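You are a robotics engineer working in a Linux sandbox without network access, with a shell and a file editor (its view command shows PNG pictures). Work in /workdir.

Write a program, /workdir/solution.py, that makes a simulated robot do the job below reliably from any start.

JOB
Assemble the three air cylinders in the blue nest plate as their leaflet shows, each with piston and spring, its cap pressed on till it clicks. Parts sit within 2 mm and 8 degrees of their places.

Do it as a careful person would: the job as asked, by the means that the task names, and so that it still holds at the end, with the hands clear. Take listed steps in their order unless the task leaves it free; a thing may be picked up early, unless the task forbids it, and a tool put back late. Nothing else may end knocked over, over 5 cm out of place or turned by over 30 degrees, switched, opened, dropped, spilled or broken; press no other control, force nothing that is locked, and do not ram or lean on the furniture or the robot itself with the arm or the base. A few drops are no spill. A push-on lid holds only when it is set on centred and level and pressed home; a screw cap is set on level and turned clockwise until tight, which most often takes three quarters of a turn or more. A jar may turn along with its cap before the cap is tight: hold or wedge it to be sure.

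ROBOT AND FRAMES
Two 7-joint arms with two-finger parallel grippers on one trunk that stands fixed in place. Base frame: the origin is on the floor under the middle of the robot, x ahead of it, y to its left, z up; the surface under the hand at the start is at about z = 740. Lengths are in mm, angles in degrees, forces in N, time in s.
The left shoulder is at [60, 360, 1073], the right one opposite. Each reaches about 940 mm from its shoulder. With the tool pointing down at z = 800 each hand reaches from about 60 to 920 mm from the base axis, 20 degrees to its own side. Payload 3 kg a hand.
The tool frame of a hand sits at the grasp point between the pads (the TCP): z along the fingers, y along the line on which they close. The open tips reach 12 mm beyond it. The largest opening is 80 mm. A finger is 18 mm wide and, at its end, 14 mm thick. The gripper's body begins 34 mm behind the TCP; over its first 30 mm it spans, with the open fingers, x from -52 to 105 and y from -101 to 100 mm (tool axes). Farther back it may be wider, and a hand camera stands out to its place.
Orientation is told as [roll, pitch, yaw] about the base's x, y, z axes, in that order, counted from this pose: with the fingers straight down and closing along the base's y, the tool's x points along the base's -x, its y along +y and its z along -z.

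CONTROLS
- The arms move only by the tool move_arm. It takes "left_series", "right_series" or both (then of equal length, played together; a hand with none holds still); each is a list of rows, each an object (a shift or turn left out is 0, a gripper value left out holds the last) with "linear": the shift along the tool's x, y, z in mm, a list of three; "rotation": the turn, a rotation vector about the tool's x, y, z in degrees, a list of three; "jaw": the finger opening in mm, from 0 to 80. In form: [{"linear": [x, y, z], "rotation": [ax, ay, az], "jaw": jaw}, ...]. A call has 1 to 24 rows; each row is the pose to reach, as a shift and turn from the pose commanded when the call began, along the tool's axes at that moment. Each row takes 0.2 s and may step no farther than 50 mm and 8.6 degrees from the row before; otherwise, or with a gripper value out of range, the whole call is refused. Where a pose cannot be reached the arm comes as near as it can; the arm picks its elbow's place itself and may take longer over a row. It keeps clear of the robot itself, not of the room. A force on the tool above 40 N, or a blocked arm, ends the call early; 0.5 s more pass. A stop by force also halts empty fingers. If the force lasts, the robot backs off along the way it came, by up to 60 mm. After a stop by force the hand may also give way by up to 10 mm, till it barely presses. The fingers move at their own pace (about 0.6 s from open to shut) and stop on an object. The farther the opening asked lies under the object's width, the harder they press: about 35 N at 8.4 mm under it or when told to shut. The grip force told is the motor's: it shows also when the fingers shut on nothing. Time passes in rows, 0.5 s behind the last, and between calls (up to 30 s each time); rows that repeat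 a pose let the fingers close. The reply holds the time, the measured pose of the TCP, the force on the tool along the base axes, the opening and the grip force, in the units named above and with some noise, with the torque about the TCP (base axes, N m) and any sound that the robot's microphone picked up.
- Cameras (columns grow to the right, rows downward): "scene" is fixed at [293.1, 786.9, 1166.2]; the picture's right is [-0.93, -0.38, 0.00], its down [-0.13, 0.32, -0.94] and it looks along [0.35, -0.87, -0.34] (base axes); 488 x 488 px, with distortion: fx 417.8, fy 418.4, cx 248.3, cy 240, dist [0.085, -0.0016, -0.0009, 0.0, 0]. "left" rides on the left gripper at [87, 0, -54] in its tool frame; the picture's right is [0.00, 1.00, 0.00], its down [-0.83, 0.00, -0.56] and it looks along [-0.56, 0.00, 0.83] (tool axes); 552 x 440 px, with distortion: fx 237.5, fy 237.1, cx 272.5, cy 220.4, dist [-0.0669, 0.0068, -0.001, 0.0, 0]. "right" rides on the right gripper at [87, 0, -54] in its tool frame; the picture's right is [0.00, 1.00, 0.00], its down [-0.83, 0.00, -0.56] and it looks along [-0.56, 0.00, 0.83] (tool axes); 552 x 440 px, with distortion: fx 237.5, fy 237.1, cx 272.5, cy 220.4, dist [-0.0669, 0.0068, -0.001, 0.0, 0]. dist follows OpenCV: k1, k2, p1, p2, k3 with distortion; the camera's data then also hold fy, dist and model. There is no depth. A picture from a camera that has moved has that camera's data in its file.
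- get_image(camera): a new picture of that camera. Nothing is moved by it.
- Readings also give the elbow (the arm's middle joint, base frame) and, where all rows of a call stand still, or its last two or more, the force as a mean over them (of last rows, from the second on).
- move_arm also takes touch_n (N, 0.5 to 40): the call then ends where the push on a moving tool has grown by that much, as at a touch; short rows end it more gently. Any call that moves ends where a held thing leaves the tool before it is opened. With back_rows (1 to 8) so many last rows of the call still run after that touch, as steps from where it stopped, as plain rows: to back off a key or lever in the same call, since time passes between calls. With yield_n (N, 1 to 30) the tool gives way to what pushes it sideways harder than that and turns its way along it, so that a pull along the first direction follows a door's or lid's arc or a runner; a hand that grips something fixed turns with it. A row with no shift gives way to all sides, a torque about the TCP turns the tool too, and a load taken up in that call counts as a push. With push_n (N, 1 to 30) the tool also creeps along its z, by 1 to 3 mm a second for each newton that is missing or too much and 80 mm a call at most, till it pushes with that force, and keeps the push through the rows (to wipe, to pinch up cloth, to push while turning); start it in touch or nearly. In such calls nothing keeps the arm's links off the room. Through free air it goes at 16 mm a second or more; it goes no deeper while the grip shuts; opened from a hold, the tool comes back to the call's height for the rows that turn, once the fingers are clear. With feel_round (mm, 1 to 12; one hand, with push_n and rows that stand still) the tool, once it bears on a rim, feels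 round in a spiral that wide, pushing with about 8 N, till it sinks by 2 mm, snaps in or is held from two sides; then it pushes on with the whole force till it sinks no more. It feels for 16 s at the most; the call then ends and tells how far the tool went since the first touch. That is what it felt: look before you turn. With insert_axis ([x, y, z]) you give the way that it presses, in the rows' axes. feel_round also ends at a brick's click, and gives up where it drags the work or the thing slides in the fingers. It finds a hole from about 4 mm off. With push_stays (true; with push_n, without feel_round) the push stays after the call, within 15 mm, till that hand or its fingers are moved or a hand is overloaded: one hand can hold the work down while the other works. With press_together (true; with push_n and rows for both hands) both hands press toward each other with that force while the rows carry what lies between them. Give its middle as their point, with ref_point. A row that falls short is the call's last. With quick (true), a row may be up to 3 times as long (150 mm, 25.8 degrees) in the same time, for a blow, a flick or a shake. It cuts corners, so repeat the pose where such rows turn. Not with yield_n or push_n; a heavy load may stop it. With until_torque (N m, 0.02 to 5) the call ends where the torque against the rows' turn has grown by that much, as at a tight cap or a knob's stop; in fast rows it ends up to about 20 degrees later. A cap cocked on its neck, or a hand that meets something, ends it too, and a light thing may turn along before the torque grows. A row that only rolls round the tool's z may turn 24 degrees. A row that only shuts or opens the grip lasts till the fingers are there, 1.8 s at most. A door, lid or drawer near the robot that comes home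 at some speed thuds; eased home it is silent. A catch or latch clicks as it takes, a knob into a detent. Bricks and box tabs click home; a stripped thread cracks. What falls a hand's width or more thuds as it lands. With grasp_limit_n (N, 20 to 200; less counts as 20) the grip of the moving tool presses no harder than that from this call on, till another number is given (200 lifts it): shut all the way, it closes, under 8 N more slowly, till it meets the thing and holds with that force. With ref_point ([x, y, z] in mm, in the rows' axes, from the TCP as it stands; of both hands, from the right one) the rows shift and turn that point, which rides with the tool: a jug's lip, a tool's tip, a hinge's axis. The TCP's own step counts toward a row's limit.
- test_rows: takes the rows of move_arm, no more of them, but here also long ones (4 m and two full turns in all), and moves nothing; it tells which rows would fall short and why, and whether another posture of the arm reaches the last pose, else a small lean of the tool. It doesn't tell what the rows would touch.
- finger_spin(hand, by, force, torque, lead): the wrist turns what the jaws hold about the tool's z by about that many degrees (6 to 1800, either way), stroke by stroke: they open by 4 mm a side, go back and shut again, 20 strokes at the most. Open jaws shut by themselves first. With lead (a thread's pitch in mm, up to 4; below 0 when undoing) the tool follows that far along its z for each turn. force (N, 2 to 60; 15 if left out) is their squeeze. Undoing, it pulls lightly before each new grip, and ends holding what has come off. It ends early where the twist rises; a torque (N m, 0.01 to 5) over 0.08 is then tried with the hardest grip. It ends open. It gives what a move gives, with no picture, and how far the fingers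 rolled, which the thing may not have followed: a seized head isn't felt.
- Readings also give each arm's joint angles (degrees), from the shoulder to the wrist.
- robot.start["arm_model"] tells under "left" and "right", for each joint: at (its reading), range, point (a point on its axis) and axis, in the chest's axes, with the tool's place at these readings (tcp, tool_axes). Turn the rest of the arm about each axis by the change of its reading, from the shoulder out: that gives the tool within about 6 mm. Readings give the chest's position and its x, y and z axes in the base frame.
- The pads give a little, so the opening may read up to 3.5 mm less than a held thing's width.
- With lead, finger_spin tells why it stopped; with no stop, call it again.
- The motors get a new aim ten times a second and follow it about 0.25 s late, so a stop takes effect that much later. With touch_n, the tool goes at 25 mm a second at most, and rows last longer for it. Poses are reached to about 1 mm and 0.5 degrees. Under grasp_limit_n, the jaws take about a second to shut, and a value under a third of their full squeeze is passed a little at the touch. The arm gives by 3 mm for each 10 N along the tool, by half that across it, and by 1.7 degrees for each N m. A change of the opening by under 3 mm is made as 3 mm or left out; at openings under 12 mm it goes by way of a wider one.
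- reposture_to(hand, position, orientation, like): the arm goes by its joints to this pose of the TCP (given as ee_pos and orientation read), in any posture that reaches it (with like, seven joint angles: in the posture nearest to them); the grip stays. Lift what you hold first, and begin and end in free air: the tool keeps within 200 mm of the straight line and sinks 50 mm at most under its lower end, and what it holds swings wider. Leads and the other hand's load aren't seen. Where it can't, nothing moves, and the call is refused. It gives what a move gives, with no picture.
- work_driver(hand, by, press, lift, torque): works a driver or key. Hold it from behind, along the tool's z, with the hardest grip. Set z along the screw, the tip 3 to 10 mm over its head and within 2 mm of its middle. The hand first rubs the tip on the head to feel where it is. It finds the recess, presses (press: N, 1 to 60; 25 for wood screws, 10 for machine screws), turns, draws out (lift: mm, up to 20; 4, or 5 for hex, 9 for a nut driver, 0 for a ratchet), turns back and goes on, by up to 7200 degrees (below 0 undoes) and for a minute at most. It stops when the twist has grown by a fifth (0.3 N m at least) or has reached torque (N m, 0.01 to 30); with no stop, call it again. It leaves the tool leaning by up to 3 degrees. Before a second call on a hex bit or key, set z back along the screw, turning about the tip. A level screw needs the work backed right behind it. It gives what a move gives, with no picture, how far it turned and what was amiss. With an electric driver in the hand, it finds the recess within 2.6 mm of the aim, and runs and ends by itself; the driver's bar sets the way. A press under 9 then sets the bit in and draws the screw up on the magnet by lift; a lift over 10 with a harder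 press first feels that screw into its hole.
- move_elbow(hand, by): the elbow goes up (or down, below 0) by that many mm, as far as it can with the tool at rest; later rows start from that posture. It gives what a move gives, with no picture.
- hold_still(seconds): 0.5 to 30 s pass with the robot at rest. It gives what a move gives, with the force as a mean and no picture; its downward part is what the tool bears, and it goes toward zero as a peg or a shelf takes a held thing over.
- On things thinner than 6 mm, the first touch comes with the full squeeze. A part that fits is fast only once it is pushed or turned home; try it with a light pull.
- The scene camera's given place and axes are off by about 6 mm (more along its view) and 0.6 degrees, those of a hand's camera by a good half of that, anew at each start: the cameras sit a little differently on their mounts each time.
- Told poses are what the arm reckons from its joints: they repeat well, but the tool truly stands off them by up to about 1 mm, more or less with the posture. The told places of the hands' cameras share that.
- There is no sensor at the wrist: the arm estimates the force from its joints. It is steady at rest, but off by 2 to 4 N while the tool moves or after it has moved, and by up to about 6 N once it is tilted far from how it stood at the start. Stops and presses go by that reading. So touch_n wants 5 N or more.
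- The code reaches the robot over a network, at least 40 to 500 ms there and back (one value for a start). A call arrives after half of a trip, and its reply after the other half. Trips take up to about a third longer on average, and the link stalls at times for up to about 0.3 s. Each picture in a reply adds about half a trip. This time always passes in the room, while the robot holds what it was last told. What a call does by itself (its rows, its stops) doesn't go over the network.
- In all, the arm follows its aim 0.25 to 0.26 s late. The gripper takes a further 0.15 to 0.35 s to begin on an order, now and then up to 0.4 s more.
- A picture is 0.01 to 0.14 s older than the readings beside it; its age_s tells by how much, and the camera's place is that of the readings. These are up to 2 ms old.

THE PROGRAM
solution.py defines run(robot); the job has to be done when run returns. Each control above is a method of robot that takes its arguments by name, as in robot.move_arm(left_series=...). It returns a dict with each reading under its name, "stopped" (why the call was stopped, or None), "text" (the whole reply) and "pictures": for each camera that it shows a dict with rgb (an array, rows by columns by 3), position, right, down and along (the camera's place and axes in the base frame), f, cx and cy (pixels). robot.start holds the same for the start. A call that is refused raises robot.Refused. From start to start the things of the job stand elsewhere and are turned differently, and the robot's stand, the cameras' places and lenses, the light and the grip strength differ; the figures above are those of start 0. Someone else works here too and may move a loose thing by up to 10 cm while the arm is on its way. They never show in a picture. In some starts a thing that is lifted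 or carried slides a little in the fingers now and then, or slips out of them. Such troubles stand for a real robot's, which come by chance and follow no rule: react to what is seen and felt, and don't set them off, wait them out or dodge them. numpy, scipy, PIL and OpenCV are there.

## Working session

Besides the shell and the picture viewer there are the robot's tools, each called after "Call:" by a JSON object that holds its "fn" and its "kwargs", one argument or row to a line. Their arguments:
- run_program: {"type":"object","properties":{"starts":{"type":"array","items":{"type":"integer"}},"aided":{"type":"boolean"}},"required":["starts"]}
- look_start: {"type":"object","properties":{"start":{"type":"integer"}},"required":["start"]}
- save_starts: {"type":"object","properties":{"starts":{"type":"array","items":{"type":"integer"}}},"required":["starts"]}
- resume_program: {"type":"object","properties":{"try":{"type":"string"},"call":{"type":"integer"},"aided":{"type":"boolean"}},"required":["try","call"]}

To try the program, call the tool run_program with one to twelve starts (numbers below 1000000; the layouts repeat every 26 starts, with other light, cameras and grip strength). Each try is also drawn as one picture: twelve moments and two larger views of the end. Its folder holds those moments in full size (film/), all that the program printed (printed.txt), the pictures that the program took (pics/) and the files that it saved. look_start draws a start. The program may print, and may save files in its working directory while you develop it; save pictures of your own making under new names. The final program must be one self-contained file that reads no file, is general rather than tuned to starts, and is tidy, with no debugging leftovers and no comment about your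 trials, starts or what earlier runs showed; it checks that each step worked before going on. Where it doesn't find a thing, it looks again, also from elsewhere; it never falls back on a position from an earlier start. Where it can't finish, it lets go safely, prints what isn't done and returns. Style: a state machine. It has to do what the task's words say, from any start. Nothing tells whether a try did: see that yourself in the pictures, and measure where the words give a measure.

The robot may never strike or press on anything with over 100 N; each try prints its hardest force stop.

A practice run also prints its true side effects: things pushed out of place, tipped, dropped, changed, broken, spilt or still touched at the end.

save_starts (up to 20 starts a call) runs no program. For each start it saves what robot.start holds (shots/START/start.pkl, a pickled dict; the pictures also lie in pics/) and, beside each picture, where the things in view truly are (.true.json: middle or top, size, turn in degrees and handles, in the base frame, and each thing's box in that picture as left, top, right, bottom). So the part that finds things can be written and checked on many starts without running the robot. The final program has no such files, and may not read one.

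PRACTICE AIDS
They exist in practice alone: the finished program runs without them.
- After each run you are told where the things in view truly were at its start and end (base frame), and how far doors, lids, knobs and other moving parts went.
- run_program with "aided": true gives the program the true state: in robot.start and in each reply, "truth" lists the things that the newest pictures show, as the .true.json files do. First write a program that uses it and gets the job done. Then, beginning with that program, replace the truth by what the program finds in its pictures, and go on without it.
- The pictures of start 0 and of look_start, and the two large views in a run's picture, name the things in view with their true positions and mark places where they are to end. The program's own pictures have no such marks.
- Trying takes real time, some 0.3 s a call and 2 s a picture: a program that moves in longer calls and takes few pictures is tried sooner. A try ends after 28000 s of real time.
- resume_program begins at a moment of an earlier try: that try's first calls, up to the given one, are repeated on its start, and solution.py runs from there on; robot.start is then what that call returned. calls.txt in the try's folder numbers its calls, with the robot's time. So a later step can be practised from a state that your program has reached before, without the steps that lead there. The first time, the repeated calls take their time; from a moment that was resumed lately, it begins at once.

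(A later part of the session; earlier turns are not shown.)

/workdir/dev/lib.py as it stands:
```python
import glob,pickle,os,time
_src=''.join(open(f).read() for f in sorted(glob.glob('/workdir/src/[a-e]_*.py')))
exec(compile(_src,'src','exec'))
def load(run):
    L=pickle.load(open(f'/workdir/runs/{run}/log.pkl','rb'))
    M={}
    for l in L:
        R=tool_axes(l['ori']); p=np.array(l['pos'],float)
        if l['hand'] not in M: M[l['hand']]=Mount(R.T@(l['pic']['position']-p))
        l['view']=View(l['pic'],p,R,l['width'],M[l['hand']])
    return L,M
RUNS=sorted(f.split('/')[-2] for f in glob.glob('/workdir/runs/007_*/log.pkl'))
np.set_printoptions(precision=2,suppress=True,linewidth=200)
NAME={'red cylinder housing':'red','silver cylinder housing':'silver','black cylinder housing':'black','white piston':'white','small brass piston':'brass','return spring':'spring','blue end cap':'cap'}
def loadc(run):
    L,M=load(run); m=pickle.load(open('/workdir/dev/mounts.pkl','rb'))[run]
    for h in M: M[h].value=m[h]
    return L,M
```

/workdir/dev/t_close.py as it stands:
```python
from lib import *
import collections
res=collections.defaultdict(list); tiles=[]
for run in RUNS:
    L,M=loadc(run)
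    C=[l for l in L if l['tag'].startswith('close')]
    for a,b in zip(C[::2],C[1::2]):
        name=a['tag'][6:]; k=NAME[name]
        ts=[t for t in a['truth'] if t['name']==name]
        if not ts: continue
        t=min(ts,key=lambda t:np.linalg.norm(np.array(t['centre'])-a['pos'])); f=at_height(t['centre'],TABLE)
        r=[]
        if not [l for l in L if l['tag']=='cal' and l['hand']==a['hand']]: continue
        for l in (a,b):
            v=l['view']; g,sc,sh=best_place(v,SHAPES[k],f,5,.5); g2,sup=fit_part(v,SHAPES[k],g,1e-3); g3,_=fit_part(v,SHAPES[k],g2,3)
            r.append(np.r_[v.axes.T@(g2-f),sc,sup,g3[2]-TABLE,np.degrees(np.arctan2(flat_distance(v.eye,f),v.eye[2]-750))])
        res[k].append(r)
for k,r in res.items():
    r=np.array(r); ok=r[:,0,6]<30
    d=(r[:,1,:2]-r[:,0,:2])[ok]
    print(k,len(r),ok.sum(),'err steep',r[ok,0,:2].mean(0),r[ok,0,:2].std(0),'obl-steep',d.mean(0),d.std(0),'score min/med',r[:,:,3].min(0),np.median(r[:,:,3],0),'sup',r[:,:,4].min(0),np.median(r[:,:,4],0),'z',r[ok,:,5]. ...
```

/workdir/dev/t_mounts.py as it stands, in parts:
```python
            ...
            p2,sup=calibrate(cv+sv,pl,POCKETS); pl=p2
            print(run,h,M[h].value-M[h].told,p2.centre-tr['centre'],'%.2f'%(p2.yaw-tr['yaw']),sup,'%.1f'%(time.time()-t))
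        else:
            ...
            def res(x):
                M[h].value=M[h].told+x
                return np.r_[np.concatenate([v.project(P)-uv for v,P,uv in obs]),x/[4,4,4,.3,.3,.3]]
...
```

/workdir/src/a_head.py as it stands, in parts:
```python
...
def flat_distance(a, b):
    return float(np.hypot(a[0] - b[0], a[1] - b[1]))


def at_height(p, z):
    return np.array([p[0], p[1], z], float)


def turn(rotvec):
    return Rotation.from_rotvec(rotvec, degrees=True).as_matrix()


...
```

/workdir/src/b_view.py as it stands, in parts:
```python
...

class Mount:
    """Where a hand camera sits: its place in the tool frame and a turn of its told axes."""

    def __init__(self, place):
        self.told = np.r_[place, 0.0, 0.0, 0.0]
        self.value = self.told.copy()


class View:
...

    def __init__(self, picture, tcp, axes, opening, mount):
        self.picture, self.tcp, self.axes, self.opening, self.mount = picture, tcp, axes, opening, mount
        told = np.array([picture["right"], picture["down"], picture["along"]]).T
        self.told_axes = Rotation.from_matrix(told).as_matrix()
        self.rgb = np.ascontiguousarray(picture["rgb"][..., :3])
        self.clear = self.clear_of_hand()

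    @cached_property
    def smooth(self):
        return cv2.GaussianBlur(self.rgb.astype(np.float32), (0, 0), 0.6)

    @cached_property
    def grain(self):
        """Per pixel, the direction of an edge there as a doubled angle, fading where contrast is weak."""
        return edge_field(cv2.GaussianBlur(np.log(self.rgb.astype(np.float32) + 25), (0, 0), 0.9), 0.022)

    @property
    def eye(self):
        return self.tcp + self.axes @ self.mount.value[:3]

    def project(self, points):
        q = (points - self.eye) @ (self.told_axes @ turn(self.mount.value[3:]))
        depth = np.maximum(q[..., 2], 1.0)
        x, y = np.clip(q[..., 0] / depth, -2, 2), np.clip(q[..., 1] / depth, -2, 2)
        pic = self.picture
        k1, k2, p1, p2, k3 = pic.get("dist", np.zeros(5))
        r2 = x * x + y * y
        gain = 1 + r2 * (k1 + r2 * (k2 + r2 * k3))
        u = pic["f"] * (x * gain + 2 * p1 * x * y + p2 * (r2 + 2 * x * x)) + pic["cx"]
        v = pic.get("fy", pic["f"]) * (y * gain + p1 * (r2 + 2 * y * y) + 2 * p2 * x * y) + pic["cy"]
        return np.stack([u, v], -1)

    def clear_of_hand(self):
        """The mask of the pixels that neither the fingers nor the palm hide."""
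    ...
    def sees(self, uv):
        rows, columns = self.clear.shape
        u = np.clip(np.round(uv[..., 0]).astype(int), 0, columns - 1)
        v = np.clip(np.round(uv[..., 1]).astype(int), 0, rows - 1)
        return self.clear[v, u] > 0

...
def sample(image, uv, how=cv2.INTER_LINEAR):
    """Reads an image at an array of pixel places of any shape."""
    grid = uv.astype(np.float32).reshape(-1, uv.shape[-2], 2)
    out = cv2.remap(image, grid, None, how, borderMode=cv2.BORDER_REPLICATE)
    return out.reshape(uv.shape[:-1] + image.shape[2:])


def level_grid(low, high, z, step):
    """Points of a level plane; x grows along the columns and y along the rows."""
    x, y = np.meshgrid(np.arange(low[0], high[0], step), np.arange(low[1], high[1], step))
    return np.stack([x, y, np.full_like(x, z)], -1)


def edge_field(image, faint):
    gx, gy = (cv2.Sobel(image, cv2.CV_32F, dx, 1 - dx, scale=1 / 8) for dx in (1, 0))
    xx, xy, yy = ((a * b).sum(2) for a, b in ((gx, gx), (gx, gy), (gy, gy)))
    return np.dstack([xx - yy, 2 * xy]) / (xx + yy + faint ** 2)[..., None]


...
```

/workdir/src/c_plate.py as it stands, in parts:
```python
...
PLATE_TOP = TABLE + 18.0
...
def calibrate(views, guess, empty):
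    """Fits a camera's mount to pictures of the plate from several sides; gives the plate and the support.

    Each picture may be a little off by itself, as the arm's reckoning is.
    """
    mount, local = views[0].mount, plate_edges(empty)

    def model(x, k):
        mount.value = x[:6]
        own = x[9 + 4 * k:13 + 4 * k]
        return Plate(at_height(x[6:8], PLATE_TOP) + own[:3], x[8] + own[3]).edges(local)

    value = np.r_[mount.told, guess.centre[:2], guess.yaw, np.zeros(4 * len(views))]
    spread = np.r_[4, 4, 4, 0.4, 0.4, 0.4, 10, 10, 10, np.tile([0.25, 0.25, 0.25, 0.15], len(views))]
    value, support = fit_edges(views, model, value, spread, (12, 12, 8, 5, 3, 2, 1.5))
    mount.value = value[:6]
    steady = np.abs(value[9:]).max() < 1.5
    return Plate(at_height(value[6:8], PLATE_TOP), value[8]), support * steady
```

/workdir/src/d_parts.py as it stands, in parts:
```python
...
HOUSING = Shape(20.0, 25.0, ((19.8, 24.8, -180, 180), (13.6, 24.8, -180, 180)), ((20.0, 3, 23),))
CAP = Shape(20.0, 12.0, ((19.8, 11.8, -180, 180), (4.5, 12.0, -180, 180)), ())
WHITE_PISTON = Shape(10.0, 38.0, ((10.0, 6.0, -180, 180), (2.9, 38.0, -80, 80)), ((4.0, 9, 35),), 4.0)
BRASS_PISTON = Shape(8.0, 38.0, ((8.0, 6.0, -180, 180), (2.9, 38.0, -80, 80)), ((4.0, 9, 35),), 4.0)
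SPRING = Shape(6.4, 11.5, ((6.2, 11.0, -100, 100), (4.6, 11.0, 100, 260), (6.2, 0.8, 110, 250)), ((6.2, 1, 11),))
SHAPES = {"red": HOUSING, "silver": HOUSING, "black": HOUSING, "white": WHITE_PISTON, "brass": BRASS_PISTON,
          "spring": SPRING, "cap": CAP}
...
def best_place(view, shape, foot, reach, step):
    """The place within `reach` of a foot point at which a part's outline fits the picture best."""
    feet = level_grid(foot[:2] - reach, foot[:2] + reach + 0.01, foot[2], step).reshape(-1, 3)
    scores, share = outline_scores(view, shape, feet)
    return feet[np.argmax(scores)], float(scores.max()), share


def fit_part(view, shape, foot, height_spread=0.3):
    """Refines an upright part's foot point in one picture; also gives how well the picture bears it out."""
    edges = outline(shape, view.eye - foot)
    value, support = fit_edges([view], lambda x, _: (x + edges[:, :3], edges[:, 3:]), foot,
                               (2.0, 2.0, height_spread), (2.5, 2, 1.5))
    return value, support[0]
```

```bash
cd /workdir/dev; cat > t_disc.py <<'E'
from lib import *
for run in RUNS[1:4]:
    L,M=load(run)
    for h in M:
        A=np.array([np.r_[l['pos'],l['ori'][2],l['pic']['position']-(np.array(l['pos'])+l['view'].axes@[86.6,0,-53]), Rotation.from_matrix(l['view'].axes.T@l['view'].told_axes).as_rotvec(degrees=True)] for l in L if l['hand']==h])
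        print(run,h,'mean',A[:,4:7].mean(0),'std',A[:,4:7].std(0),'rot std',A[:,7:].std(0))
        if run==RUNS[1] and h=='left': print(A[:,:7])
E
python3 t_disc.py
```

```text
007_start30 left mean [-0.6   0.18 -0.96] std [0.25 0.24 0.32] rot std [0.06 0.07 0.06]
[[449.9  469.9  889.9    0.2   -0.21   0.72  -0.75]
 [600.4  470.8  890.9    0.2   -0.7    0.21  -0.7 ]
 [750.2  470.1  890.1    0.2   -1.08   0.31  -0.95]
 [750.5  301.2  889.7    0.2   -0.39   0.21  -0.85]
 [600.6  300.1  889.9    0.2   -0.49   0.1   -0.85]
 [450.5  299.8  889.4    0.2   -0.41   0.2   -0.55]
 [450.   130.7  889.8    0.2   -0.49   0.3   -1.05]
 [599.1  130.2  890.3    0.1   -0.7   -0.15  -0.8 ]
 [749.3  130.1  890.     0.    -0.49   0.    -0.85]
 [562.9  -72.2  860.5    0.    -0.7    0.1   -1.  ]
 [567.5  -52.6  850.3   75.3   -0.68   0.42  -1.05]
 [592.   -72.7  815.7   -0.4   -0.09   0.3   -1.2 ]
 [567.4  -92.   849.9  -74.9   -0.5    0.14  -0.7 ]
 [800.4  421.5  815.     4.8   -0.77   0.35  -1.7 ]
 [763.8  418.   805.2    4.7   -1.19   0.51  -1.15]
 [755.3   -4.6  814.7  -27.7   -1.14   0.01  -0.8 ]
 [698.5   25.1  805.5  -27.6   -0.77   0.24  -1.2 ]
 [470.2  232.7  814.7  -17.1   -0.19  -0.23  -0.95]
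 [403.8  252.3  805.   -17.1   -0.98   0.53  -0.99]
 [583.    70.4  815.4  -29.    -0.56   0.02  -1.1 ]
 [521.6  102.9  805.   -29.    -0.56   0.12  -0.9 ]
 [800.   114.5  816.   -18.5   -0.48   0.02  -2.  ]
 [767.9  125.6  805.9  -18.5   -0.68   0.22  -1.45]
 [683.3  403.3  814.6    4.1   -0.61   0.21  -0.7 ]
 [613.6  398.   804.7    4.    -0.51   0.46  -0.65]
 [778.8   42.5  815.   -23.6   -0.48   0.45  -1.5 ]
 [737.1   61.8  805.3  -23.5   -0.53   0.35  -0.85]
 [566.5  334.1  814.9   -3.    -0.62  -0.02  -0.9 ]
 [496.9  336.9  804.8   -3.    -0.53   0.36  -0.5 ]
 [577.1  425.2  815.2    7.1   -0.28   0.31  -0.85]
 [507.9  416.3  804.7    7.1   -0.4   -0.17  -0.65]
 [704.1  140.1  814.6  -18.7   -0.89  -0.32  -0.95]
 [637.9  163.4  804.6  -18.5   -0.64  -0.15  -0.65]]
007_start30 right mean [ 0.03  0.48 -0.09] std [0.24 0.32 0.44] rot std [0.06 0.06 0.09]
007_start32 left mean [ 0.37 -0.51 -1.07] std [0.26 0.3  0.22] rot std [0.05 0.04 0.04]
007_start32 right mean [-0.4  -0.46  0.18] std [0.21 0.18 0.28] rot std [0.04 0.06 0.04]
007_start35 left mean [ 0.06 -0.62 -1.  ] std [0.26 0.33 0.43] rot std [0.08 0.07 0.06]
007_start35 right mean [-0.68 -0.11  0.13] std [0.37 0.29 0.34] rot std [0.09 0.07 0.07]
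```

```bash
cd /workdir/dev; cat > t_disc2.py <<'E'
from lib import *
rows=[]
for run in RUNS:
    L,M=loadc(run)
    C=[l for l in L if l['tag'].startswith('close')]
    for a,b in zip(C[::2],C[1::2]):
        name=a['tag'][6:]; k=NAME[name]
        if k=='spring': continue
        ts=[t for t in a['truth'] if t['name']==name]
        if not ts or not [l for l in L if l['tag']=='cal' and l['hand']==a['hand']]: continue
        t=min(ts,key=lambda t:np.linalg.norm(np.array(t['centre'])-a['pos'])); f=at_height(t['centre'],TABLE)
        r=[]
        for l in (a,b):
            v=l['view']; g,sc,sh=best_place(v,SHAPES[k],f,5,.5); g2,sup=fit_part(v,SHAPES[k],g,1e-3); g3,_=fit_part(v,SHAPES[k],g2,3)
            r.append(np.r_[v.axes.T@g2, v.axes.T@g3, v.axes.T@(l['pic']['position']-v.tcp), v.axes.T@v.tcp])
            if l is b: r[-1][:3]=a['view'].axes.T@g2; r[-1][3:6]=a['view'].axes.T@g3
        rows.append(np.r_[r[1]-r[0],RUNS.index(run)*2+(a['hand']=='left'),np.linalg.norm(a['view'].tcp-[60,360*(1 if a['hand']=='left' else -1),1073])])
R=np.array(rows)
for g in np.unique(R[:,12]):
    m=R[:,12]==g; print(g,m.sum(),R[m,:6].mean(0),R[m,:6].std(0)); R[m,:9]-=R[m,:9].mean(0)
for i in (0,1,3,4,5):
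    j=6+i%3; print(i,'std',R[:,i].std().round(2),'disc std',R[:,j].std().round(2),'slope',np.polyfit(R[:,j],R[:,i],1)[0].round(2))
E
python3 t_disc2.py
```

```text
0.0 4 [ 0.29 -0.06 -0.    0.03 -0.03  0.28] [0.23 0.09 0.   0.21 0.07 0.17]
2.0 1 [ 0.51 -0.21  0.    0.55 -0.2   0.42] [0. 0. 0. 0. 0. 0.]
3.0 8 [0.32 0.29 0.   0.73 0.29 0.04] [0.47 0.31 0.   0.42 0.31 0.42]
5.0 5 [ 0.28 -0.25  0.    0.32 -0.27  0.5 ] [0.3  0.34 0.   0.91 0.33 1.48]
6.0 2 [-0.01  0.49  0.    0.27  0.5   0.13] [0.32 0.31 0.   0.68 0.31 0.  ]
7.0 7 [0.35 0.09 0.   0.32 0.07 0.04] [0.54 0.45 0.   0.86 0.48 0.89]
9.0 6 [ 1.02  0.05  0.    1.37  0.08 -0.2 ] [0.82 0.56 0.   0.57 0.53 0.62]
11.0 9 [0.39 0.15 0.   0.63 0.12 0.41] [0.63 0.28 0.   0.76 0.29 0.56]
13.0 8 [ 0.9  -0.11  0.    1.03 -0.14  0.07] [0.69 0.28 0.   0.38 0.28 0.67]
15.0 8 [ 0.9  -0.07  0.    0.95 -0.06  0.21] [0.91 0.52 0.   0.6  0.54 0.47]
0 std 0.63 disc std 0.42 slope -0.9
1 std 0.38 disc std 0.4 slope -0.79
3 std 0.63 disc std 0.42 slope -0.57
4 std 0.39 disc std 0.4 slope -0.83
5 std 0.7 disc std 0.36 slope -0.67
```

```bash
cd /workdir; python3 - <<'E'
s=open('src/b_view.py').read()
i=s.index('class Mount'); j=s.index('    @cached_property')
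s=s[:i]+'''CAMERA_PLACE = np.array([86.7, 0.0, -53.7])


class Mount:
    """Corrections to a hand camera's told pose: a shift in the tool frame, a turn, and a change of height."""

    def __init__(self):
        self.value = np.zeros(7)


class View:
    """A hand camera's picture with the pose that it was taken from."""

    def __init__(self, picture, axes, opening, mount):
        self.picture, self.axes, self.opening, self.mount = picture, axes, opening, mount
        told = np.array([picture["right"], picture["down"], picture["along"]]).T
        self.told_axes = Rotation.from_matrix(told).as_matrix()
        self.rgb = np.ascontiguousarray(picture["rgb"][..., :3])
        self.clear = self.clear_of_hand()

'''+s[j:]
s=s.replace('''    @property
    def eye(self):
        return self.tcp + self.axes @ self.mount.value[:3]
''','''    @property
    def tcp(self):
        return self.picture["position"] - self.axes @ CAMERA_PLACE + self.mount.value[6] * UP

    @property
    def eye(self):
        return self.tcp + self.axes @ (CAMERA_PLACE + self.mount.value[:3])
''').replace("turn(self.mount.value[3:])","turn(self.mount.value[3:6])")
open('src/b_view.py','w').write(s)
s=open('src/c_plate.py').read()
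s=s.replace("mount.value = x[:6]","mount.value = x[:7]").replace("x[9 + 4 * k:13 + 4 * k]","x[10 + 4 * k:14 + 4 * k]").replace("x[6:8]","x[7:9]").replace("x[8] + own","x[9] + own")
s=s.replace("np.r_[mount.told,","np.r_[np.zeros(7),").replace("0.4, 0.4, 0.4, 10,","0.4, 0.4, 0.4, 1, 10,").replace("value[:6]","value[:7]").replace("value[9:]","value[10:]").replace("value[6:8], PLATE_TOP), value[8]","value[7:9], PLATE_TOP), value[9]")
open('src/c_plate.py','w').write(s)
s=open('dev/lib.py').read()
s=s.replace("Mount(R.T@(l['pic']['position']-p))","Mount()").replace("View(l['pic'],p,R,","View(l['pic'],R,")
open('dev/lib.py','w').write(s)
s=open('dev/t_mounts.py').read()
s=s.replace("M[h].value-M[h].told","M[h].value").replace("M[h].told+x","np.r_[x,0]")
open('dev/t_mounts.py','w').write(s)
E
cat >> src/d_parts.py <<'E'

def ring_kernel(radii, step):
    """Two kernels that add up how far an edge field runs around a centre at these radii."""
    size = int(max(radii) / step) + 3
    y, x = np.mgrid[-size:size + 1, -size:size + 1] * step
    ring = sum(np.exp(-0.5 * ((np.hypot(x, y) - r) / (0.6 * step)) ** 2) / r for r in radii)
    angle = 2 * np.arctan2(y, x)
    return [(ring * wave(angle) / ring.sum()).astype(np.float32) for wave in (np.cos, np.sin)]


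def round_spots(view, shape, low, high):
    """Foot points at which the picture shows circles like a part's."""
    step = 1.0
    z = shape.rings[0][1]
    grid = level_grid(np.maximum(low, view.eye[:2] - 260) - 25, np.minimum(high, view.eye[:2] + 260) + 25,
                      TABLE + z, step)
    if min(grid.shape[:2]) < 50:
        return []
    uv = view.project(grid)
    image = np.log(sample(view.smooth, uv) + 25)
    edges = edge_field(cv2.GaussianBlur(image, (0, 0), 0.7), 0.022) * view.sees(uv)[..., None]
    radii = [ring[0] for ring in shape.rings if abs(ring[1] - z) < 1]
    score = sum(cv2.filter2D(edges[..., k], -1, kernel) for k, kernel in enumerate(ring_kernel(radii, step)))
    peaks = (score > 0.33) & (score >= cv2.dilate(score, np.ones((9, 9), np.uint8)))
    return [at_height(p, TABLE) for p in grid[peaks]]

E
cd dev; python3 t_mounts.py >/dev/null; python3 t_close.py
cat > t_det.py <<'E'
from lib import *
import collections
G={'housing':HOUSING,'cap':CAP,'white':WHITE_PISTON,'brass':BRASS_PISTON,'spring':SPRING}
out=[]
for run in RUNS:
    L,M=loadc(run)
    S=[l for l in L if l['tag']=='survey']
    T={}
    for l in S:
        for t in l['truth']: T[(t['name'],tuple(t['centre']))]=t
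    T=list(T.values())
    t0=time.time(); line=run
    for g,sh in G.items():
        spots=[]
        for l in S:
            for p in round_spots(l['view'],sh,np.array([300,-520]),np.array([900,640])):
                if all(flat_distance(p,q)>4 for q in spots): spots.append(p)
        tr=[t for t in T if SHAPES.get(NAME.get(t['name'])) is sh]
        miss=[t['centre'] for t in tr if min([flat_distance(t['centre'],q) for q in spots]+[99])>4]
        line+=f' {g}:{len(spots)} {miss or ""}'
        for p in spots:
            near=min(T,key=lambda t:flat_distance(t['centre'],p)); d=flat_distance(near['centre'],p)
            sc=[]
            for k,l in enumerate(S):
                v=l['view']
                if flat_distance(v.eye,p)>250 or not v.sees(v.project(p+8*UP)): continue
                q,s,share=best_place(v,sh,p,3,.75)
                if share>.8: sc.append((s,k,q,flat_distance(v.eye,p)))
            out.append((run,g,p,near['name'],d,sc))
    print(line,'%.1fs'%(time.time()-t0))
pickle.dump(out,open('/tmp/det.pkl','wb'))
E
python3 t_det.py
```

```text
white 10 10 err steep [-0.01 -0.2 ] [0.86 0.48] obl-steep [-0.1  -0.01] [0.36 0.49] score min/med [0.93 0.9 ] [0.95 0.95] sup [0.87 0.83] [0.94 0.9 ] z [1.22 0.9 ] [0.35 0.26]
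spring 17 12 err steep [-0.21  0.13] [0.89 0.74] obl-steep [-0.14 -0.14] [0.6  0.44] score min/med [0.49 0.34] [0.78 0.57] sup [0.55 0.66] [0.8 0.8] z [-0.8   0.37] [1.04 0.93]
brass 7 5 err steep [-0.23 -0.11] [0.91 0.91] obl-steep [-0.21 -0.28] [0.28 0.6 ] score min/med [0.78 0.76] [0.86 0.86] sup [0.72 0.75] [0.83 0.82] z [1.24 0.32] [1.45 0.41]
cap 21 19 err steep [ 0.31 -0.22] [0.93 0.5 ] obl-steep [ 0.41 -0.01] [0.27 0.32] score min/med [0.92 0.91] [0.96 0.95] sup [0.78 0.78] [0.86 0.9 ] z [-0.14  0.4 ] [0.35 0.44]
red 6 5 err steep [-0.09 -0.25] [0.64 0.63] obl-steep [ 0.11 -0.17] [0.14 0.17] score min/med [0.94 0.91] [0.95 0.94] sup [0.85 0.91] [0.89 0.93] z [0.91 0.55] [0.23 0.21]
silver 7 6 err steep [ 0.25 -0.04] [0.76 0.64] obl-steep [-0.04 -0.2 ] [0.39 0.5 ] score min/med [0.83 0.73] [0.94 0.93] sup [0.79 0.67] [0.91 0.92] z [0.55 0.82] [0.16 0.21]
black 7 6 err steep [-0.53 -0.37] [0.89 0.43] obl-steep [0.09 0.11] [0.28 0.4 ] score min/med [0.88 0.88] [0.92 0.92] sup [0.63 0.75] [0.77 0.83] z [0.47 0.63] [0.37 0.21]
007_start26 housing:140  cap:185  white:391  brass:418  spring:406 [[507.0, -54.0, 746.0]] 13.8s
007_start30 housing:107  cap:146  white:235  brass:270  spring:282  10.7s
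007_start32 housing:136  cap:178  white:305  brass:342  spring:310  11.6s
007_start35 housing:117  cap:144  white:311  brass:316  spring:283 [[771.0, 234.0, 746.0]] 10.6s
007_start41 housing:106  cap:142  white:275  brass:325 [[777.0, -144.0, 759.0]] spring:277  10.4s
007_start42 housing:107  cap:121  white:274  brass:319  spring:299 [[565.0, 349.0, 746.0]] 8.6s
007_start46 housing:108  cap:111  white:291  brass:330  spring:300  9.9s
007_start49 housing:91  cap:150  white:232  brass:273 [[856.0, 166.0, 759.0]] spring:259 [[839.0, 115.0, 746.0]] 10.3s
```

```bash
cd /workdir/dev; cat > t_det2.py <<'E'
from lib import *
G={'housing':HOUSING,'cap':CAP,'white':WHITE_PISTON,'brass':BRASS_PISTON,'spring':SPRING}
out=pickle.load(open('/tmp/det.pkl','rb'))
for g,sh in G.items():
    pos=[];neg=[]
    for run,gg,p,name,d,sc in out:
        if gg!=g or not sc: continue
        s=np.sort([x[0] for x in sc])[::-1]
        val=np.mean(s[:3]) if len(s)>1 else s[0]*.85
        if d<4 and SHAPES.get(NAME.get(name)) is sh: pos.append((round(val,2),len(s),round(s[0],2)))
        else: neg.append((round(val,2),len(s),run[-2:],name[:10],int(d),p[:2].astype(int).tolist()))
    pos.sort(); neg.sort(reverse=True)
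    print(g,'POS',[tuple(map(float,p)) for p in pos[:10]])
    print('   NEG',[(float(n[0]),)+n[1:] for n in neg[:10]])
    n2=[n for n in neg if n[4]>25]
    print('   far',[(float(n[0]),)+n[1:3]+n[5:] for n in n2[:10]])
E
python3 t_det2.py
```

```text
housing POS [(0.84, 2.0, 0.91), (0.86, 2.0, 0.9), (0.87, 4.0, 0.92), (0.88, 2.0, 0.9), (0.88, 3.0, 0.9), (0.89, 2.0, 0.89), (0.89, 3.0, 0.93), (0.9, 4.0, 0.93), (0.91, 2.0, 0.91), (0.91, 4.0, 0.95)]
   NEG [(0.8, 4, '30', 'black cyli', 5, [640, 404]), (0.74, 4, '30', 'blue nest ', 60, [555, -12]), (0.73, 3, '30', 'blue nest ', 7, [555, -71]), (0.7, 5, '41', 'blue nest ', 62, [691, 115]), (0.7, 4, '30', 'blue nest ', 57, [555, -130]), (0.69, 6, '49', 'blue nest ', 4, [671, 146]), (0.69, 4, '41', 'blue nest ', 63, [697, 241]), (0.69, 4, '41', 'blue nest ', 4, [694, 174]), (0.68, 4, '49', 'blue nest ', 64, [672, 212]), (0.68, 4, '49', 'blue nest ', 58, [671, 206])]
   far [(0.74, 4, '30', [555, -12]), (0.7, 5, '41', [691, 115]), (0.7, 4, '30', [555, -130]), (0.69, 4, '41', [697, 241]), (0.68, 4, '49', [672, 212]), (0.68, 4, '49', [671, 206]), (0.67, 4, '49', [671, 87]), (0.67, 4, '30', [555, -137]), (0.66, 4, '49', [666, 212]), (0.66, 4, '32', [580, 271])]
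cap POS [(0.91, 5.0, 0.91), (0.93, 3.0, 0.94), (0.93, 4.0, 0.96), (0.94, 2.0, 0.95), (0.94, 3.0, 0.95), (0.94, 3.0, 0.96), (0.94, 4.0, 0.95), (0.94, 4.0, 0.95), (0.94, 4.0, 0.96), (0.94, 4.0, 0.96)]
   NEG [(0.93, 4, '30', 'blue end c', 5, [527, 418]), (0.75, 1, '49', 'pressure g', 33, [843, 569]), (0.74, 1, '41', 'pressure g', 30, [842, 512]), (0.71, 6, '49', 'blue nest ', 9, [677, 150]), (0.71, 5, '30', 'blue nest ', 66, [558, -6]), (0.7, 5, '30', 'blue nest ', 6, [558, -67]), (0.7, 4, '49', 'blue nest ', 63, [677, 211]), (0.7, 4, '46', 'blue nest ', 66, [568, 319]), (0.7, 4, '30', 'blue nest ', 62, [562, -135]), (0.7, 1, '30', 'pressure g', 23, [780, 570])]
   far [(0.75, 1, '49', [843, 569]), (0.74, 1, '41', [842, 512]), (0.71, 5, '30', [558, -6]), (0.7, 4, '49', [677, 211]), (0.7, 4, '46', [568, 319]), (0.7, 4, '30', [562, -135]), (0.69, 4, '49', [678, 206]), (0.69, 4, '41', [703, 241]), (0.69, 4, '32', [587, 271]), (0.69, 2, '35', [635, 68])]
white POS [(0.81, 2.0, 0.85), (0.87, 3.0, 0.91), (0.88, 4.0, 0.92), (0.89, 4.0, 0.92), (0.89, 4.0, 0.92), (0.89, 4.0, 0.95), (0.9, 3.0, 0.91), (0.9, 3.0, 0.91), (0.9, 4.0, 0.91), (0.91, 3.0, 0.94)]
   NEG [(0.8, 2, '49', 'small bras', 3, [852, 166]), (0.8, 2, '35', 'small bras', 3, [833, -123]), (0.78, 5, '42', 'small bras', 3, [643, 283]), (0.78, 5, '42', 'small bras', 2, [645, 286]), (0.77, 5, '32', 'small bras', 2, [505, 270]), (0.75, 5, '42', 'small bras', 3, [643, 290]), (0.75, 5, '26', 'small bras', 4, [643, -47]), (0.74, 5, '26', 'small bras', 3, [646, -53]), (0.74, 5, '26', 'small bras', 2, [647, -48]), (0.74, 4, '30', 'small bras', 1, [733, -30])]
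   far [(0.43, 6, '41', [661, 119]), (0.41, 4, '26', [698, 418]), (0.4, 6, '41', [661, 125]), (0.4, 1, '46', [725, 653]), (0.4, 1, '42', [727, 653]), (0.39, 4, '26', [698, 413]), (0.39, 1, '46', [409, -482]), (0.38, 1, '41', [825, 564]), (0.37, 1, '42', [406, -480]), (0.37, 1, '41', [821, 578])]
brass POS [(0.73, 3.0, 0.75), (0.77, 4.0, 0.8), (0.79, 2.0, 0.8), (0.84, 5.0, 0.9), (0.84, 5.0, 0.91), (0.84, 5.0, 0.92), (0.86, 5.0, 0.92)]
   NEG [(0.8, 4, '49', 'white pist', 2, [739, 47]), (0.79, 4, '35', 'white pist', 1, [751, 146]), (0.78, 6, '46', 'white pist', 3, [667, 142]), (0.78, 6, '46', 'white pist', 1, [671, 141]), (0.78, 5, '42', 'small bras', 5, [642, 282]), (0.75, 5, '42', 'white pist', 3, [657, 122]), (0.75, 5, '42', 'white pist', 1, [654, 123]), (0.75, 4, '49', 'white pist', 1, [742, -65]), (0.75, 4, '35', 'white pist', 2, [586, -113]), (0.75, 4, '35', 'white pist', 2, [582, -113])]
   far [(0.47, 6, '41', [661, 122]), (0.46, 6, '41', [661, 138]), (0.45, 6, '41', [661, 127]), (0.45, 6, '41', [662, 133]), (0.43, 1, '49', [825, 626]), (0.43, 1, '41', [820, 578]), (0.42, 1, '35', [823, 586]), (0.4, 5, '35', [492, 112]), (0.4, 5, '32', [551, 276]), (0.4, 1, '46', [406, -481])]
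spring POS [(0.34, 3.0, 0.42), (0.41, 2.0, 0.43), (0.45, 4.0, 0.55), (0.46, 4.0, 0.58), (0.47, 2.0, 0.53), (0.49, 2.0, 0.49), (0.49, 3.0, 0.68), (0.5, 5.0, 0.55), (0.52, 2.0, 0.52), (0.52, 2.0, 0.55)]
   NEG [(0.72, 4, '26', 'return spr', 4, [645, 58]), (0.68, 5, '26', 'yellow coi', 3, [700, 352]), (0.67, 4, '26', 'solenoid c', 58, [700, 413]), (0.67, 3, '35', 'yellow coi', 2, [750, 455]), (0.66, 4, '26', 'blue end c', 2, [582, 42]), (0.66, 3, '35', 'solenoid c', 57, [749, 515]), (0.65, 6, '30', 'blue end c', 2, [661, 152]), (0.65, 5, '49', 'blue end c', 2, [573, 240]), (0.65, 4, '26', 'yellow coi', 3, [700, 357]), (0.64, 3, '41', 'yellow coi', 2, [750, 504])]
   far [(0.67, 4, '26', [700, 413]), (0.66, 3, '35', [749, 515]), (0.63, 5, '32', [545, 113]), (0.63, 2, '32', [654, 641]), (0.61, 6, '26', [545, -37]), (0.61, 5, '26', [544, -33]), (0.61, 1, '41', [690, 639]), (0.6, 2, '32', [651, 639]), (0.59, 6, '46', [497, 153]), (0.59, 2, '32', [701, 565])]
```

```bash
cd /workdir; ls -la . src dev; cat src/a_head.py src/b_view.py
```

```text
.:
total 40
drwxr-xr-x  8 agent agent 4096 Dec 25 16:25 .
drwxr-xr-x 22 root  root  4096 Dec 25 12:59 ..
drwxr-xr-x  2 agent agent 4096 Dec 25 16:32 dev
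drwxr-xr-x  2 agent agent 4096 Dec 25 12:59 pics
drwxr-xr-x 14 agent agent 4096 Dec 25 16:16 runs
drwxr-xr-x 27 agent agent 4096 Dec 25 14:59 shots
-rw-r--r--  1 agent agent 4013 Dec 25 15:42 solution.py
drwxr-xr-x  2 agent agent 4096 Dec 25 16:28 src
drwxr-xr-x  3 agent agent 4096 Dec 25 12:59 start0
-rw-r--r--  1 agent agent  384 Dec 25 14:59 tools.py

dev:
total 68
drwxr-xr-x 2 agent agent 4096 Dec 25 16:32 .
drwxr-xr-x 8 agent agent 4096 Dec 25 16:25 ..
-rw-r--r-- 1 agent agent 2702 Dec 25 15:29 ba.py
-rw-r--r-- 1 agent agent 2270 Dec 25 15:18 base.py
-rw-r--r-- 1 agent agent 1527 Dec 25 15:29 cam.py
-rw-r--r-- 1 agent agent  259 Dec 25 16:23 data.py
-rw-r--r-- 1 agent agent  910 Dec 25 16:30 lib.py
-rw-r--r-- 1 agent agent 1292 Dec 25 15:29 m1.py
-rw-r--r-- 1 agent agent 1762 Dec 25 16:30 mounts.pkl
-rw-r--r-- 1 agent agent 1178 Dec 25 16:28 t_close.py
-rw-r--r-- 1 agent agent 1355 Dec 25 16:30 t_det.py
-rw-r--r-- 1 agent agent  824 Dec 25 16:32 t_det2.py
-rw-r--r-- 1 agent agent  451 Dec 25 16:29 t_disc.py
-rw-r--r-- 1 agent agent 1291 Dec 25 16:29 t_disc2.py
-rw-r--r-- 1 agent agent 1863 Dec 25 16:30 t_mounts.py
-rw-r--r-- 1 agent agent  683 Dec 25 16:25 t_plate.py
-rw-r--r-- 1 agent agent 1700 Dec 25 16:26 t_plate2.py

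src:
total 36
drwxr-xr-x 2 agent agent 4096 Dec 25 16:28 .
drwxr-xr-x 8 agent agent 4096 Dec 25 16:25 ..
-rw-r--r-- 1 agent agent 1080 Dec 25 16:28 a_head.py
-rw-r--r-- 1 agent agent 7063 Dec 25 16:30 b_view.py
-rw-r--r-- 1 agent agent 5339 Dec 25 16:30 c_plate.py
-rw-r--r-- 1 agent agent 5073 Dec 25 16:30 d_parts.py
"""Assembles three air cylinders in their nest plate, in the order that the leaflet shows.

All lengths are in mm, angles in degrees and forces in N, in the robot's base frame.
"""
from dataclasses import dataclass, field
from functools import cached_property

import cv2
import numpy as np
from scipy.spatial.transform import Rotation

TABLE = 740.0
UP = np.array([0.0, 0.0, 1.0])


def unit(v):
    return v / np.maximum(np.linalg.norm(v, axis=-1, keepdims=True), 1e-9)


def direction(angle):
    return np.array([np.cos(np.radians(angle)), np.sin(np.radians(angle)), 0.0])


def bearing(v):
    return float(np.degrees(np.arctan2(v[1], v[0])))


def wrap(angle):
    return (angle + 180.0) % 360.0 - 180.0


def flat_distance(a, b):
    return float(np.hypot(a[0] - b[0], a[1] - b[1]))


def at_height(p, z):
    return np.array([p[0], p[1], z], float)


def turn(rotvec):
    return Rotation.from_rotvec(rotvec, degrees=True).as_matrix()


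def tool_axes(orientation):
    return Rotation.from_euler("xyz", orientation, degrees=True).as_matrix() @ np.diag([-1.0, 1.0, -1.0])


# ---------------------------------------------------------------- pictures

CAMERA_PLACE = np.array([86.7, 0.0, -53.7])


class Mount:
    """Corrections to a hand camera's told pose: a shift in the tool frame, a turn, and a change of height."""

    def __init__(self):
        self.value = np.zeros(7)


class View:
    """A hand camera's picture with the pose that it was taken from."""

    def __init__(self, picture, axes, opening, mount):
        self.picture, self.axes, self.opening, self.mount = picture, axes, opening, mount
        told = np.array([picture["right"], picture["down"], picture["along"]]).T
        self.told_axes = Rotation.from_matrix(told).as_matrix()
        self.rgb = np.ascontiguousarray(picture["rgb"][..., :3])
        self.clear = self.clear_of_hand()

    @cached_property
    def smooth(self):
        return cv2.GaussianBlur(self.rgb.astype(np.float32), (0, 0), 0.6)

    @cached_property
    def grain(self):
        """Per pixel, the direction of an edge there as a doubled angle, fading where contrast is weak."""
        return edge_field(cv2.GaussianBlur(np.log(self.rgb.astype(np.float32) + 25), (0, 0), 0.9), 0.022)

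    @property
    def tcp(self):
        return self.picture["position"] - self.axes @ CAMERA_PLACE + self.mount.value[6] * UP

    @property
    def eye(self):
        return self.tcp + self.axes @ (CAMERA_PLACE + self.mount.value[:3])

    def project(self, points):
        q = (points - self.eye) @ (self.told_axes @ turn(self.mount.value[3:6]))
        depth = np.maximum(q[..., 2], 1.0)
        x, y = np.clip(q[..., 0] / depth, -2, 2), np.clip(q[..., 1] / depth, -2, 2)
        pic = self.picture
        k1, k2, p1, p2, k3 = pic.get("dist", np.zeros(5))
        r2 = x * x + y * y
        gain = 1 + r2 * (k1 + r2 * (k2 + r2 * k3))
        u = pic["f"] * (x * gain + 2 * p1 * x * y + p2 * (r2 + 2 * x * x)) + pic["cx"]
        v = pic.get("fy", pic["f"]) * (y * gain + p1 * (r2 + 2 * y * y) + 2 * p2 * x * y) + pic["cy"]
        return np.stack([u, v], -1)

    def clear_of_hand(self):
        """The mask of the pixels that neither the fingers nor the palm hide."""
        mask = np.zeros(self.rgb.shape[:2], np.uint8)
        mask[3:-3, 3:-3] = 1
        for side in (-1, 1):
            corners = [(x, side * (self.opening / 2 + y), z) for x in (-11, 12)
                       for y, z in ((-1.5, 14), (17, 14), (-1.5, -12), (32, -34), (5, -34))]
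            uv = self.project(self.tcp + np.array(corners) @ self.axes.T)
            cv2.fillConvexPoly(mask, cv2.convexHull(np.round(uv).astype(np.int32)), 0)
        palm = self.project(self.tcp + self.axes @ [30.0, 0.0, -32.0])
        mask[int(palm[1]) - 20:] = 0
        return mask

    def sees(self, uv):
        rows, columns = self.clear.shape
        u = np.clip(np.round(uv[..., 0]).astype(int), 0, columns - 1)
        v = np.clip(np.round(uv[..., 1]).astype(int), 0, rows - 1)
        return self.clear[v, u] > 0

    def colours(self, points):
        return sample(self.rgb, self.project(points)).astype(float)


def sample(image, uv, how=cv2.INTER_LINEAR):
    """Reads an image at an array of pixel places of any shape."""
    grid = uv.astype(np.float32).reshape(-1, uv.shape[-2], 2)
    out = cv2.remap(image, grid, None, how, borderMode=cv2.BORDER_REPLICATE)
    return out.reshape(uv.shape[:-1] + image.shape[2:])


def level_grid(low, high, z, step):
    """Points of a level plane; x grows along the columns and y along the rows."""
    x, y = np.meshgrid(np.arange(low[0], high[0], step), np.arange(low[1], high[1], step))
    return np.stack([x, y, np.full_like(x, z)], -1)


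def edge_field(image, faint):
    gx, gy = (cv2.Sobel(image, cv2.CV_32F, dx, 1 - dx, scale=1 / 8) for dx in (1, 0))
    xx, xy, yy = ((a * b).sum(2) for a, b in ((gx, gx), (gx, gy), (gy, gy)))
    return np.dstack([xx - yy, 2 * xy]) / (xx + yy + faint ** 2)[..., None]


def edge_pixels(view, points, tangents):
    """Projects model edges; gives their pixels and their normals in the picture."""
    uv = view.project(points)
    along = unit(view.project(points + 0.3 * tangents) - uv)
    return uv, np.stack([-along[..., 1], along[..., 0]], -1)


def find_edges(view, points, tangents, reach):
    """Seeks the picture's edge within `reach` pixels of each model point.

    Gives the pixels found, the normals, and weights from 0 (no edge there) to 1.
    """
    uv, normal = edge_pixels(view, points, tangents)
    along = np.stack([normal[:, 1], -normal[:, 0]], -1)
    steps = np.arange(-reach - 2.0, reach + 2.01, 0.5)
    line = uv[:, None] + steps[None, :, None] * normal[:, None]
    profile = np.mean([sample(view.smooth, line + k * along[:, None], cv2.INTER_CUBIC) for k in (-1, 0, 1)], 0)
    slope = np.linalg.norm(profile[:, 3:] - profile[:, :-3], axis=2)
    place = (steps[3:] + steps[:-3]) / 2
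    peaks = (slope[:, 1:-1] >= slope[:, :-2]) & (slope[:, 1:-1] > slope[:, 2:])
    best = 1 + np.argmax(peaks * slope[:, 1:-1] * np.exp(-0.5 * (place[1:-1] / reach) ** 2), 1)
    row = np.arange(len(uv))
    before, top, after = slope[row, best - 1], slope[row, best], slope[row, best + 1]
    shift = place[best] + 0.25 * np.clip((after - before) / np.maximum(2 * top - before - after, 1e-6), -1, 1)
    contrast = top / (profile.mean((1, 2)) + 25.0)
    weight = contrast ** 2 / (contrast ** 2 + 0.08 ** 2) * peaks.any(1) * view.sees(uv)
    return uv + shift[:, None] * normal, normal, weight


def fit_edges(views, model, start, spread, reaches):
    """Fits parameters so that a model's edges lie on those of the pictures.

    `model(parameters, k)` gives the edge points and tangents for the k-th view; `spread` tells how
    far each parameter may be off at the start. Gives the parameters and, for each view, the share
    of the visible model edges that the picture bears out.
    """
    start, spread = np.array(start, float), np.array(spread, float)
    value = start.copy()

    def gaps(x):
        return np.concatenate([view.project(model(x, k)[0]) for k, view in enumerate(views)]) - pixels

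    for reach in reaches:
        found = [find_edges(view, *model(value, k), reach) for k, view in enumerate(views)]
        pixels, normals, weights = (np.concatenate(column) for column in zip(*found))
        gap = np.sum(gaps(value) * normals, 1)
        slopes = np.stack([np.sum(gaps(value + d) * normals, 1) - gap for d in 0.01 * np.eye(len(value))], 1) / 0.01
        step = np.zeros(len(value))
        for scale in np.geomspace(reach, max(0.35, reach / 4), 6):
            trust = 4 * weights / (1 + ((gap + slopes @ step) / scale) ** 2) ** 2
            step = -np.linalg.solve(slopes.T * trust @ slopes + np.diag(spread ** -2),
                                    slopes.T @ (trust * gap) + (value - start) / spread ** 2)
        value = value + step
    borne = np.split(weights * (np.abs(np.sum(gaps(value) * normals, 1)) < 0.9), len(views))
    return value, np.array([b.sum() / max(view.sees(f[0]).sum(), 0.3 * len(b))
                            for view, b, f in zip(views, borne, found)])
```

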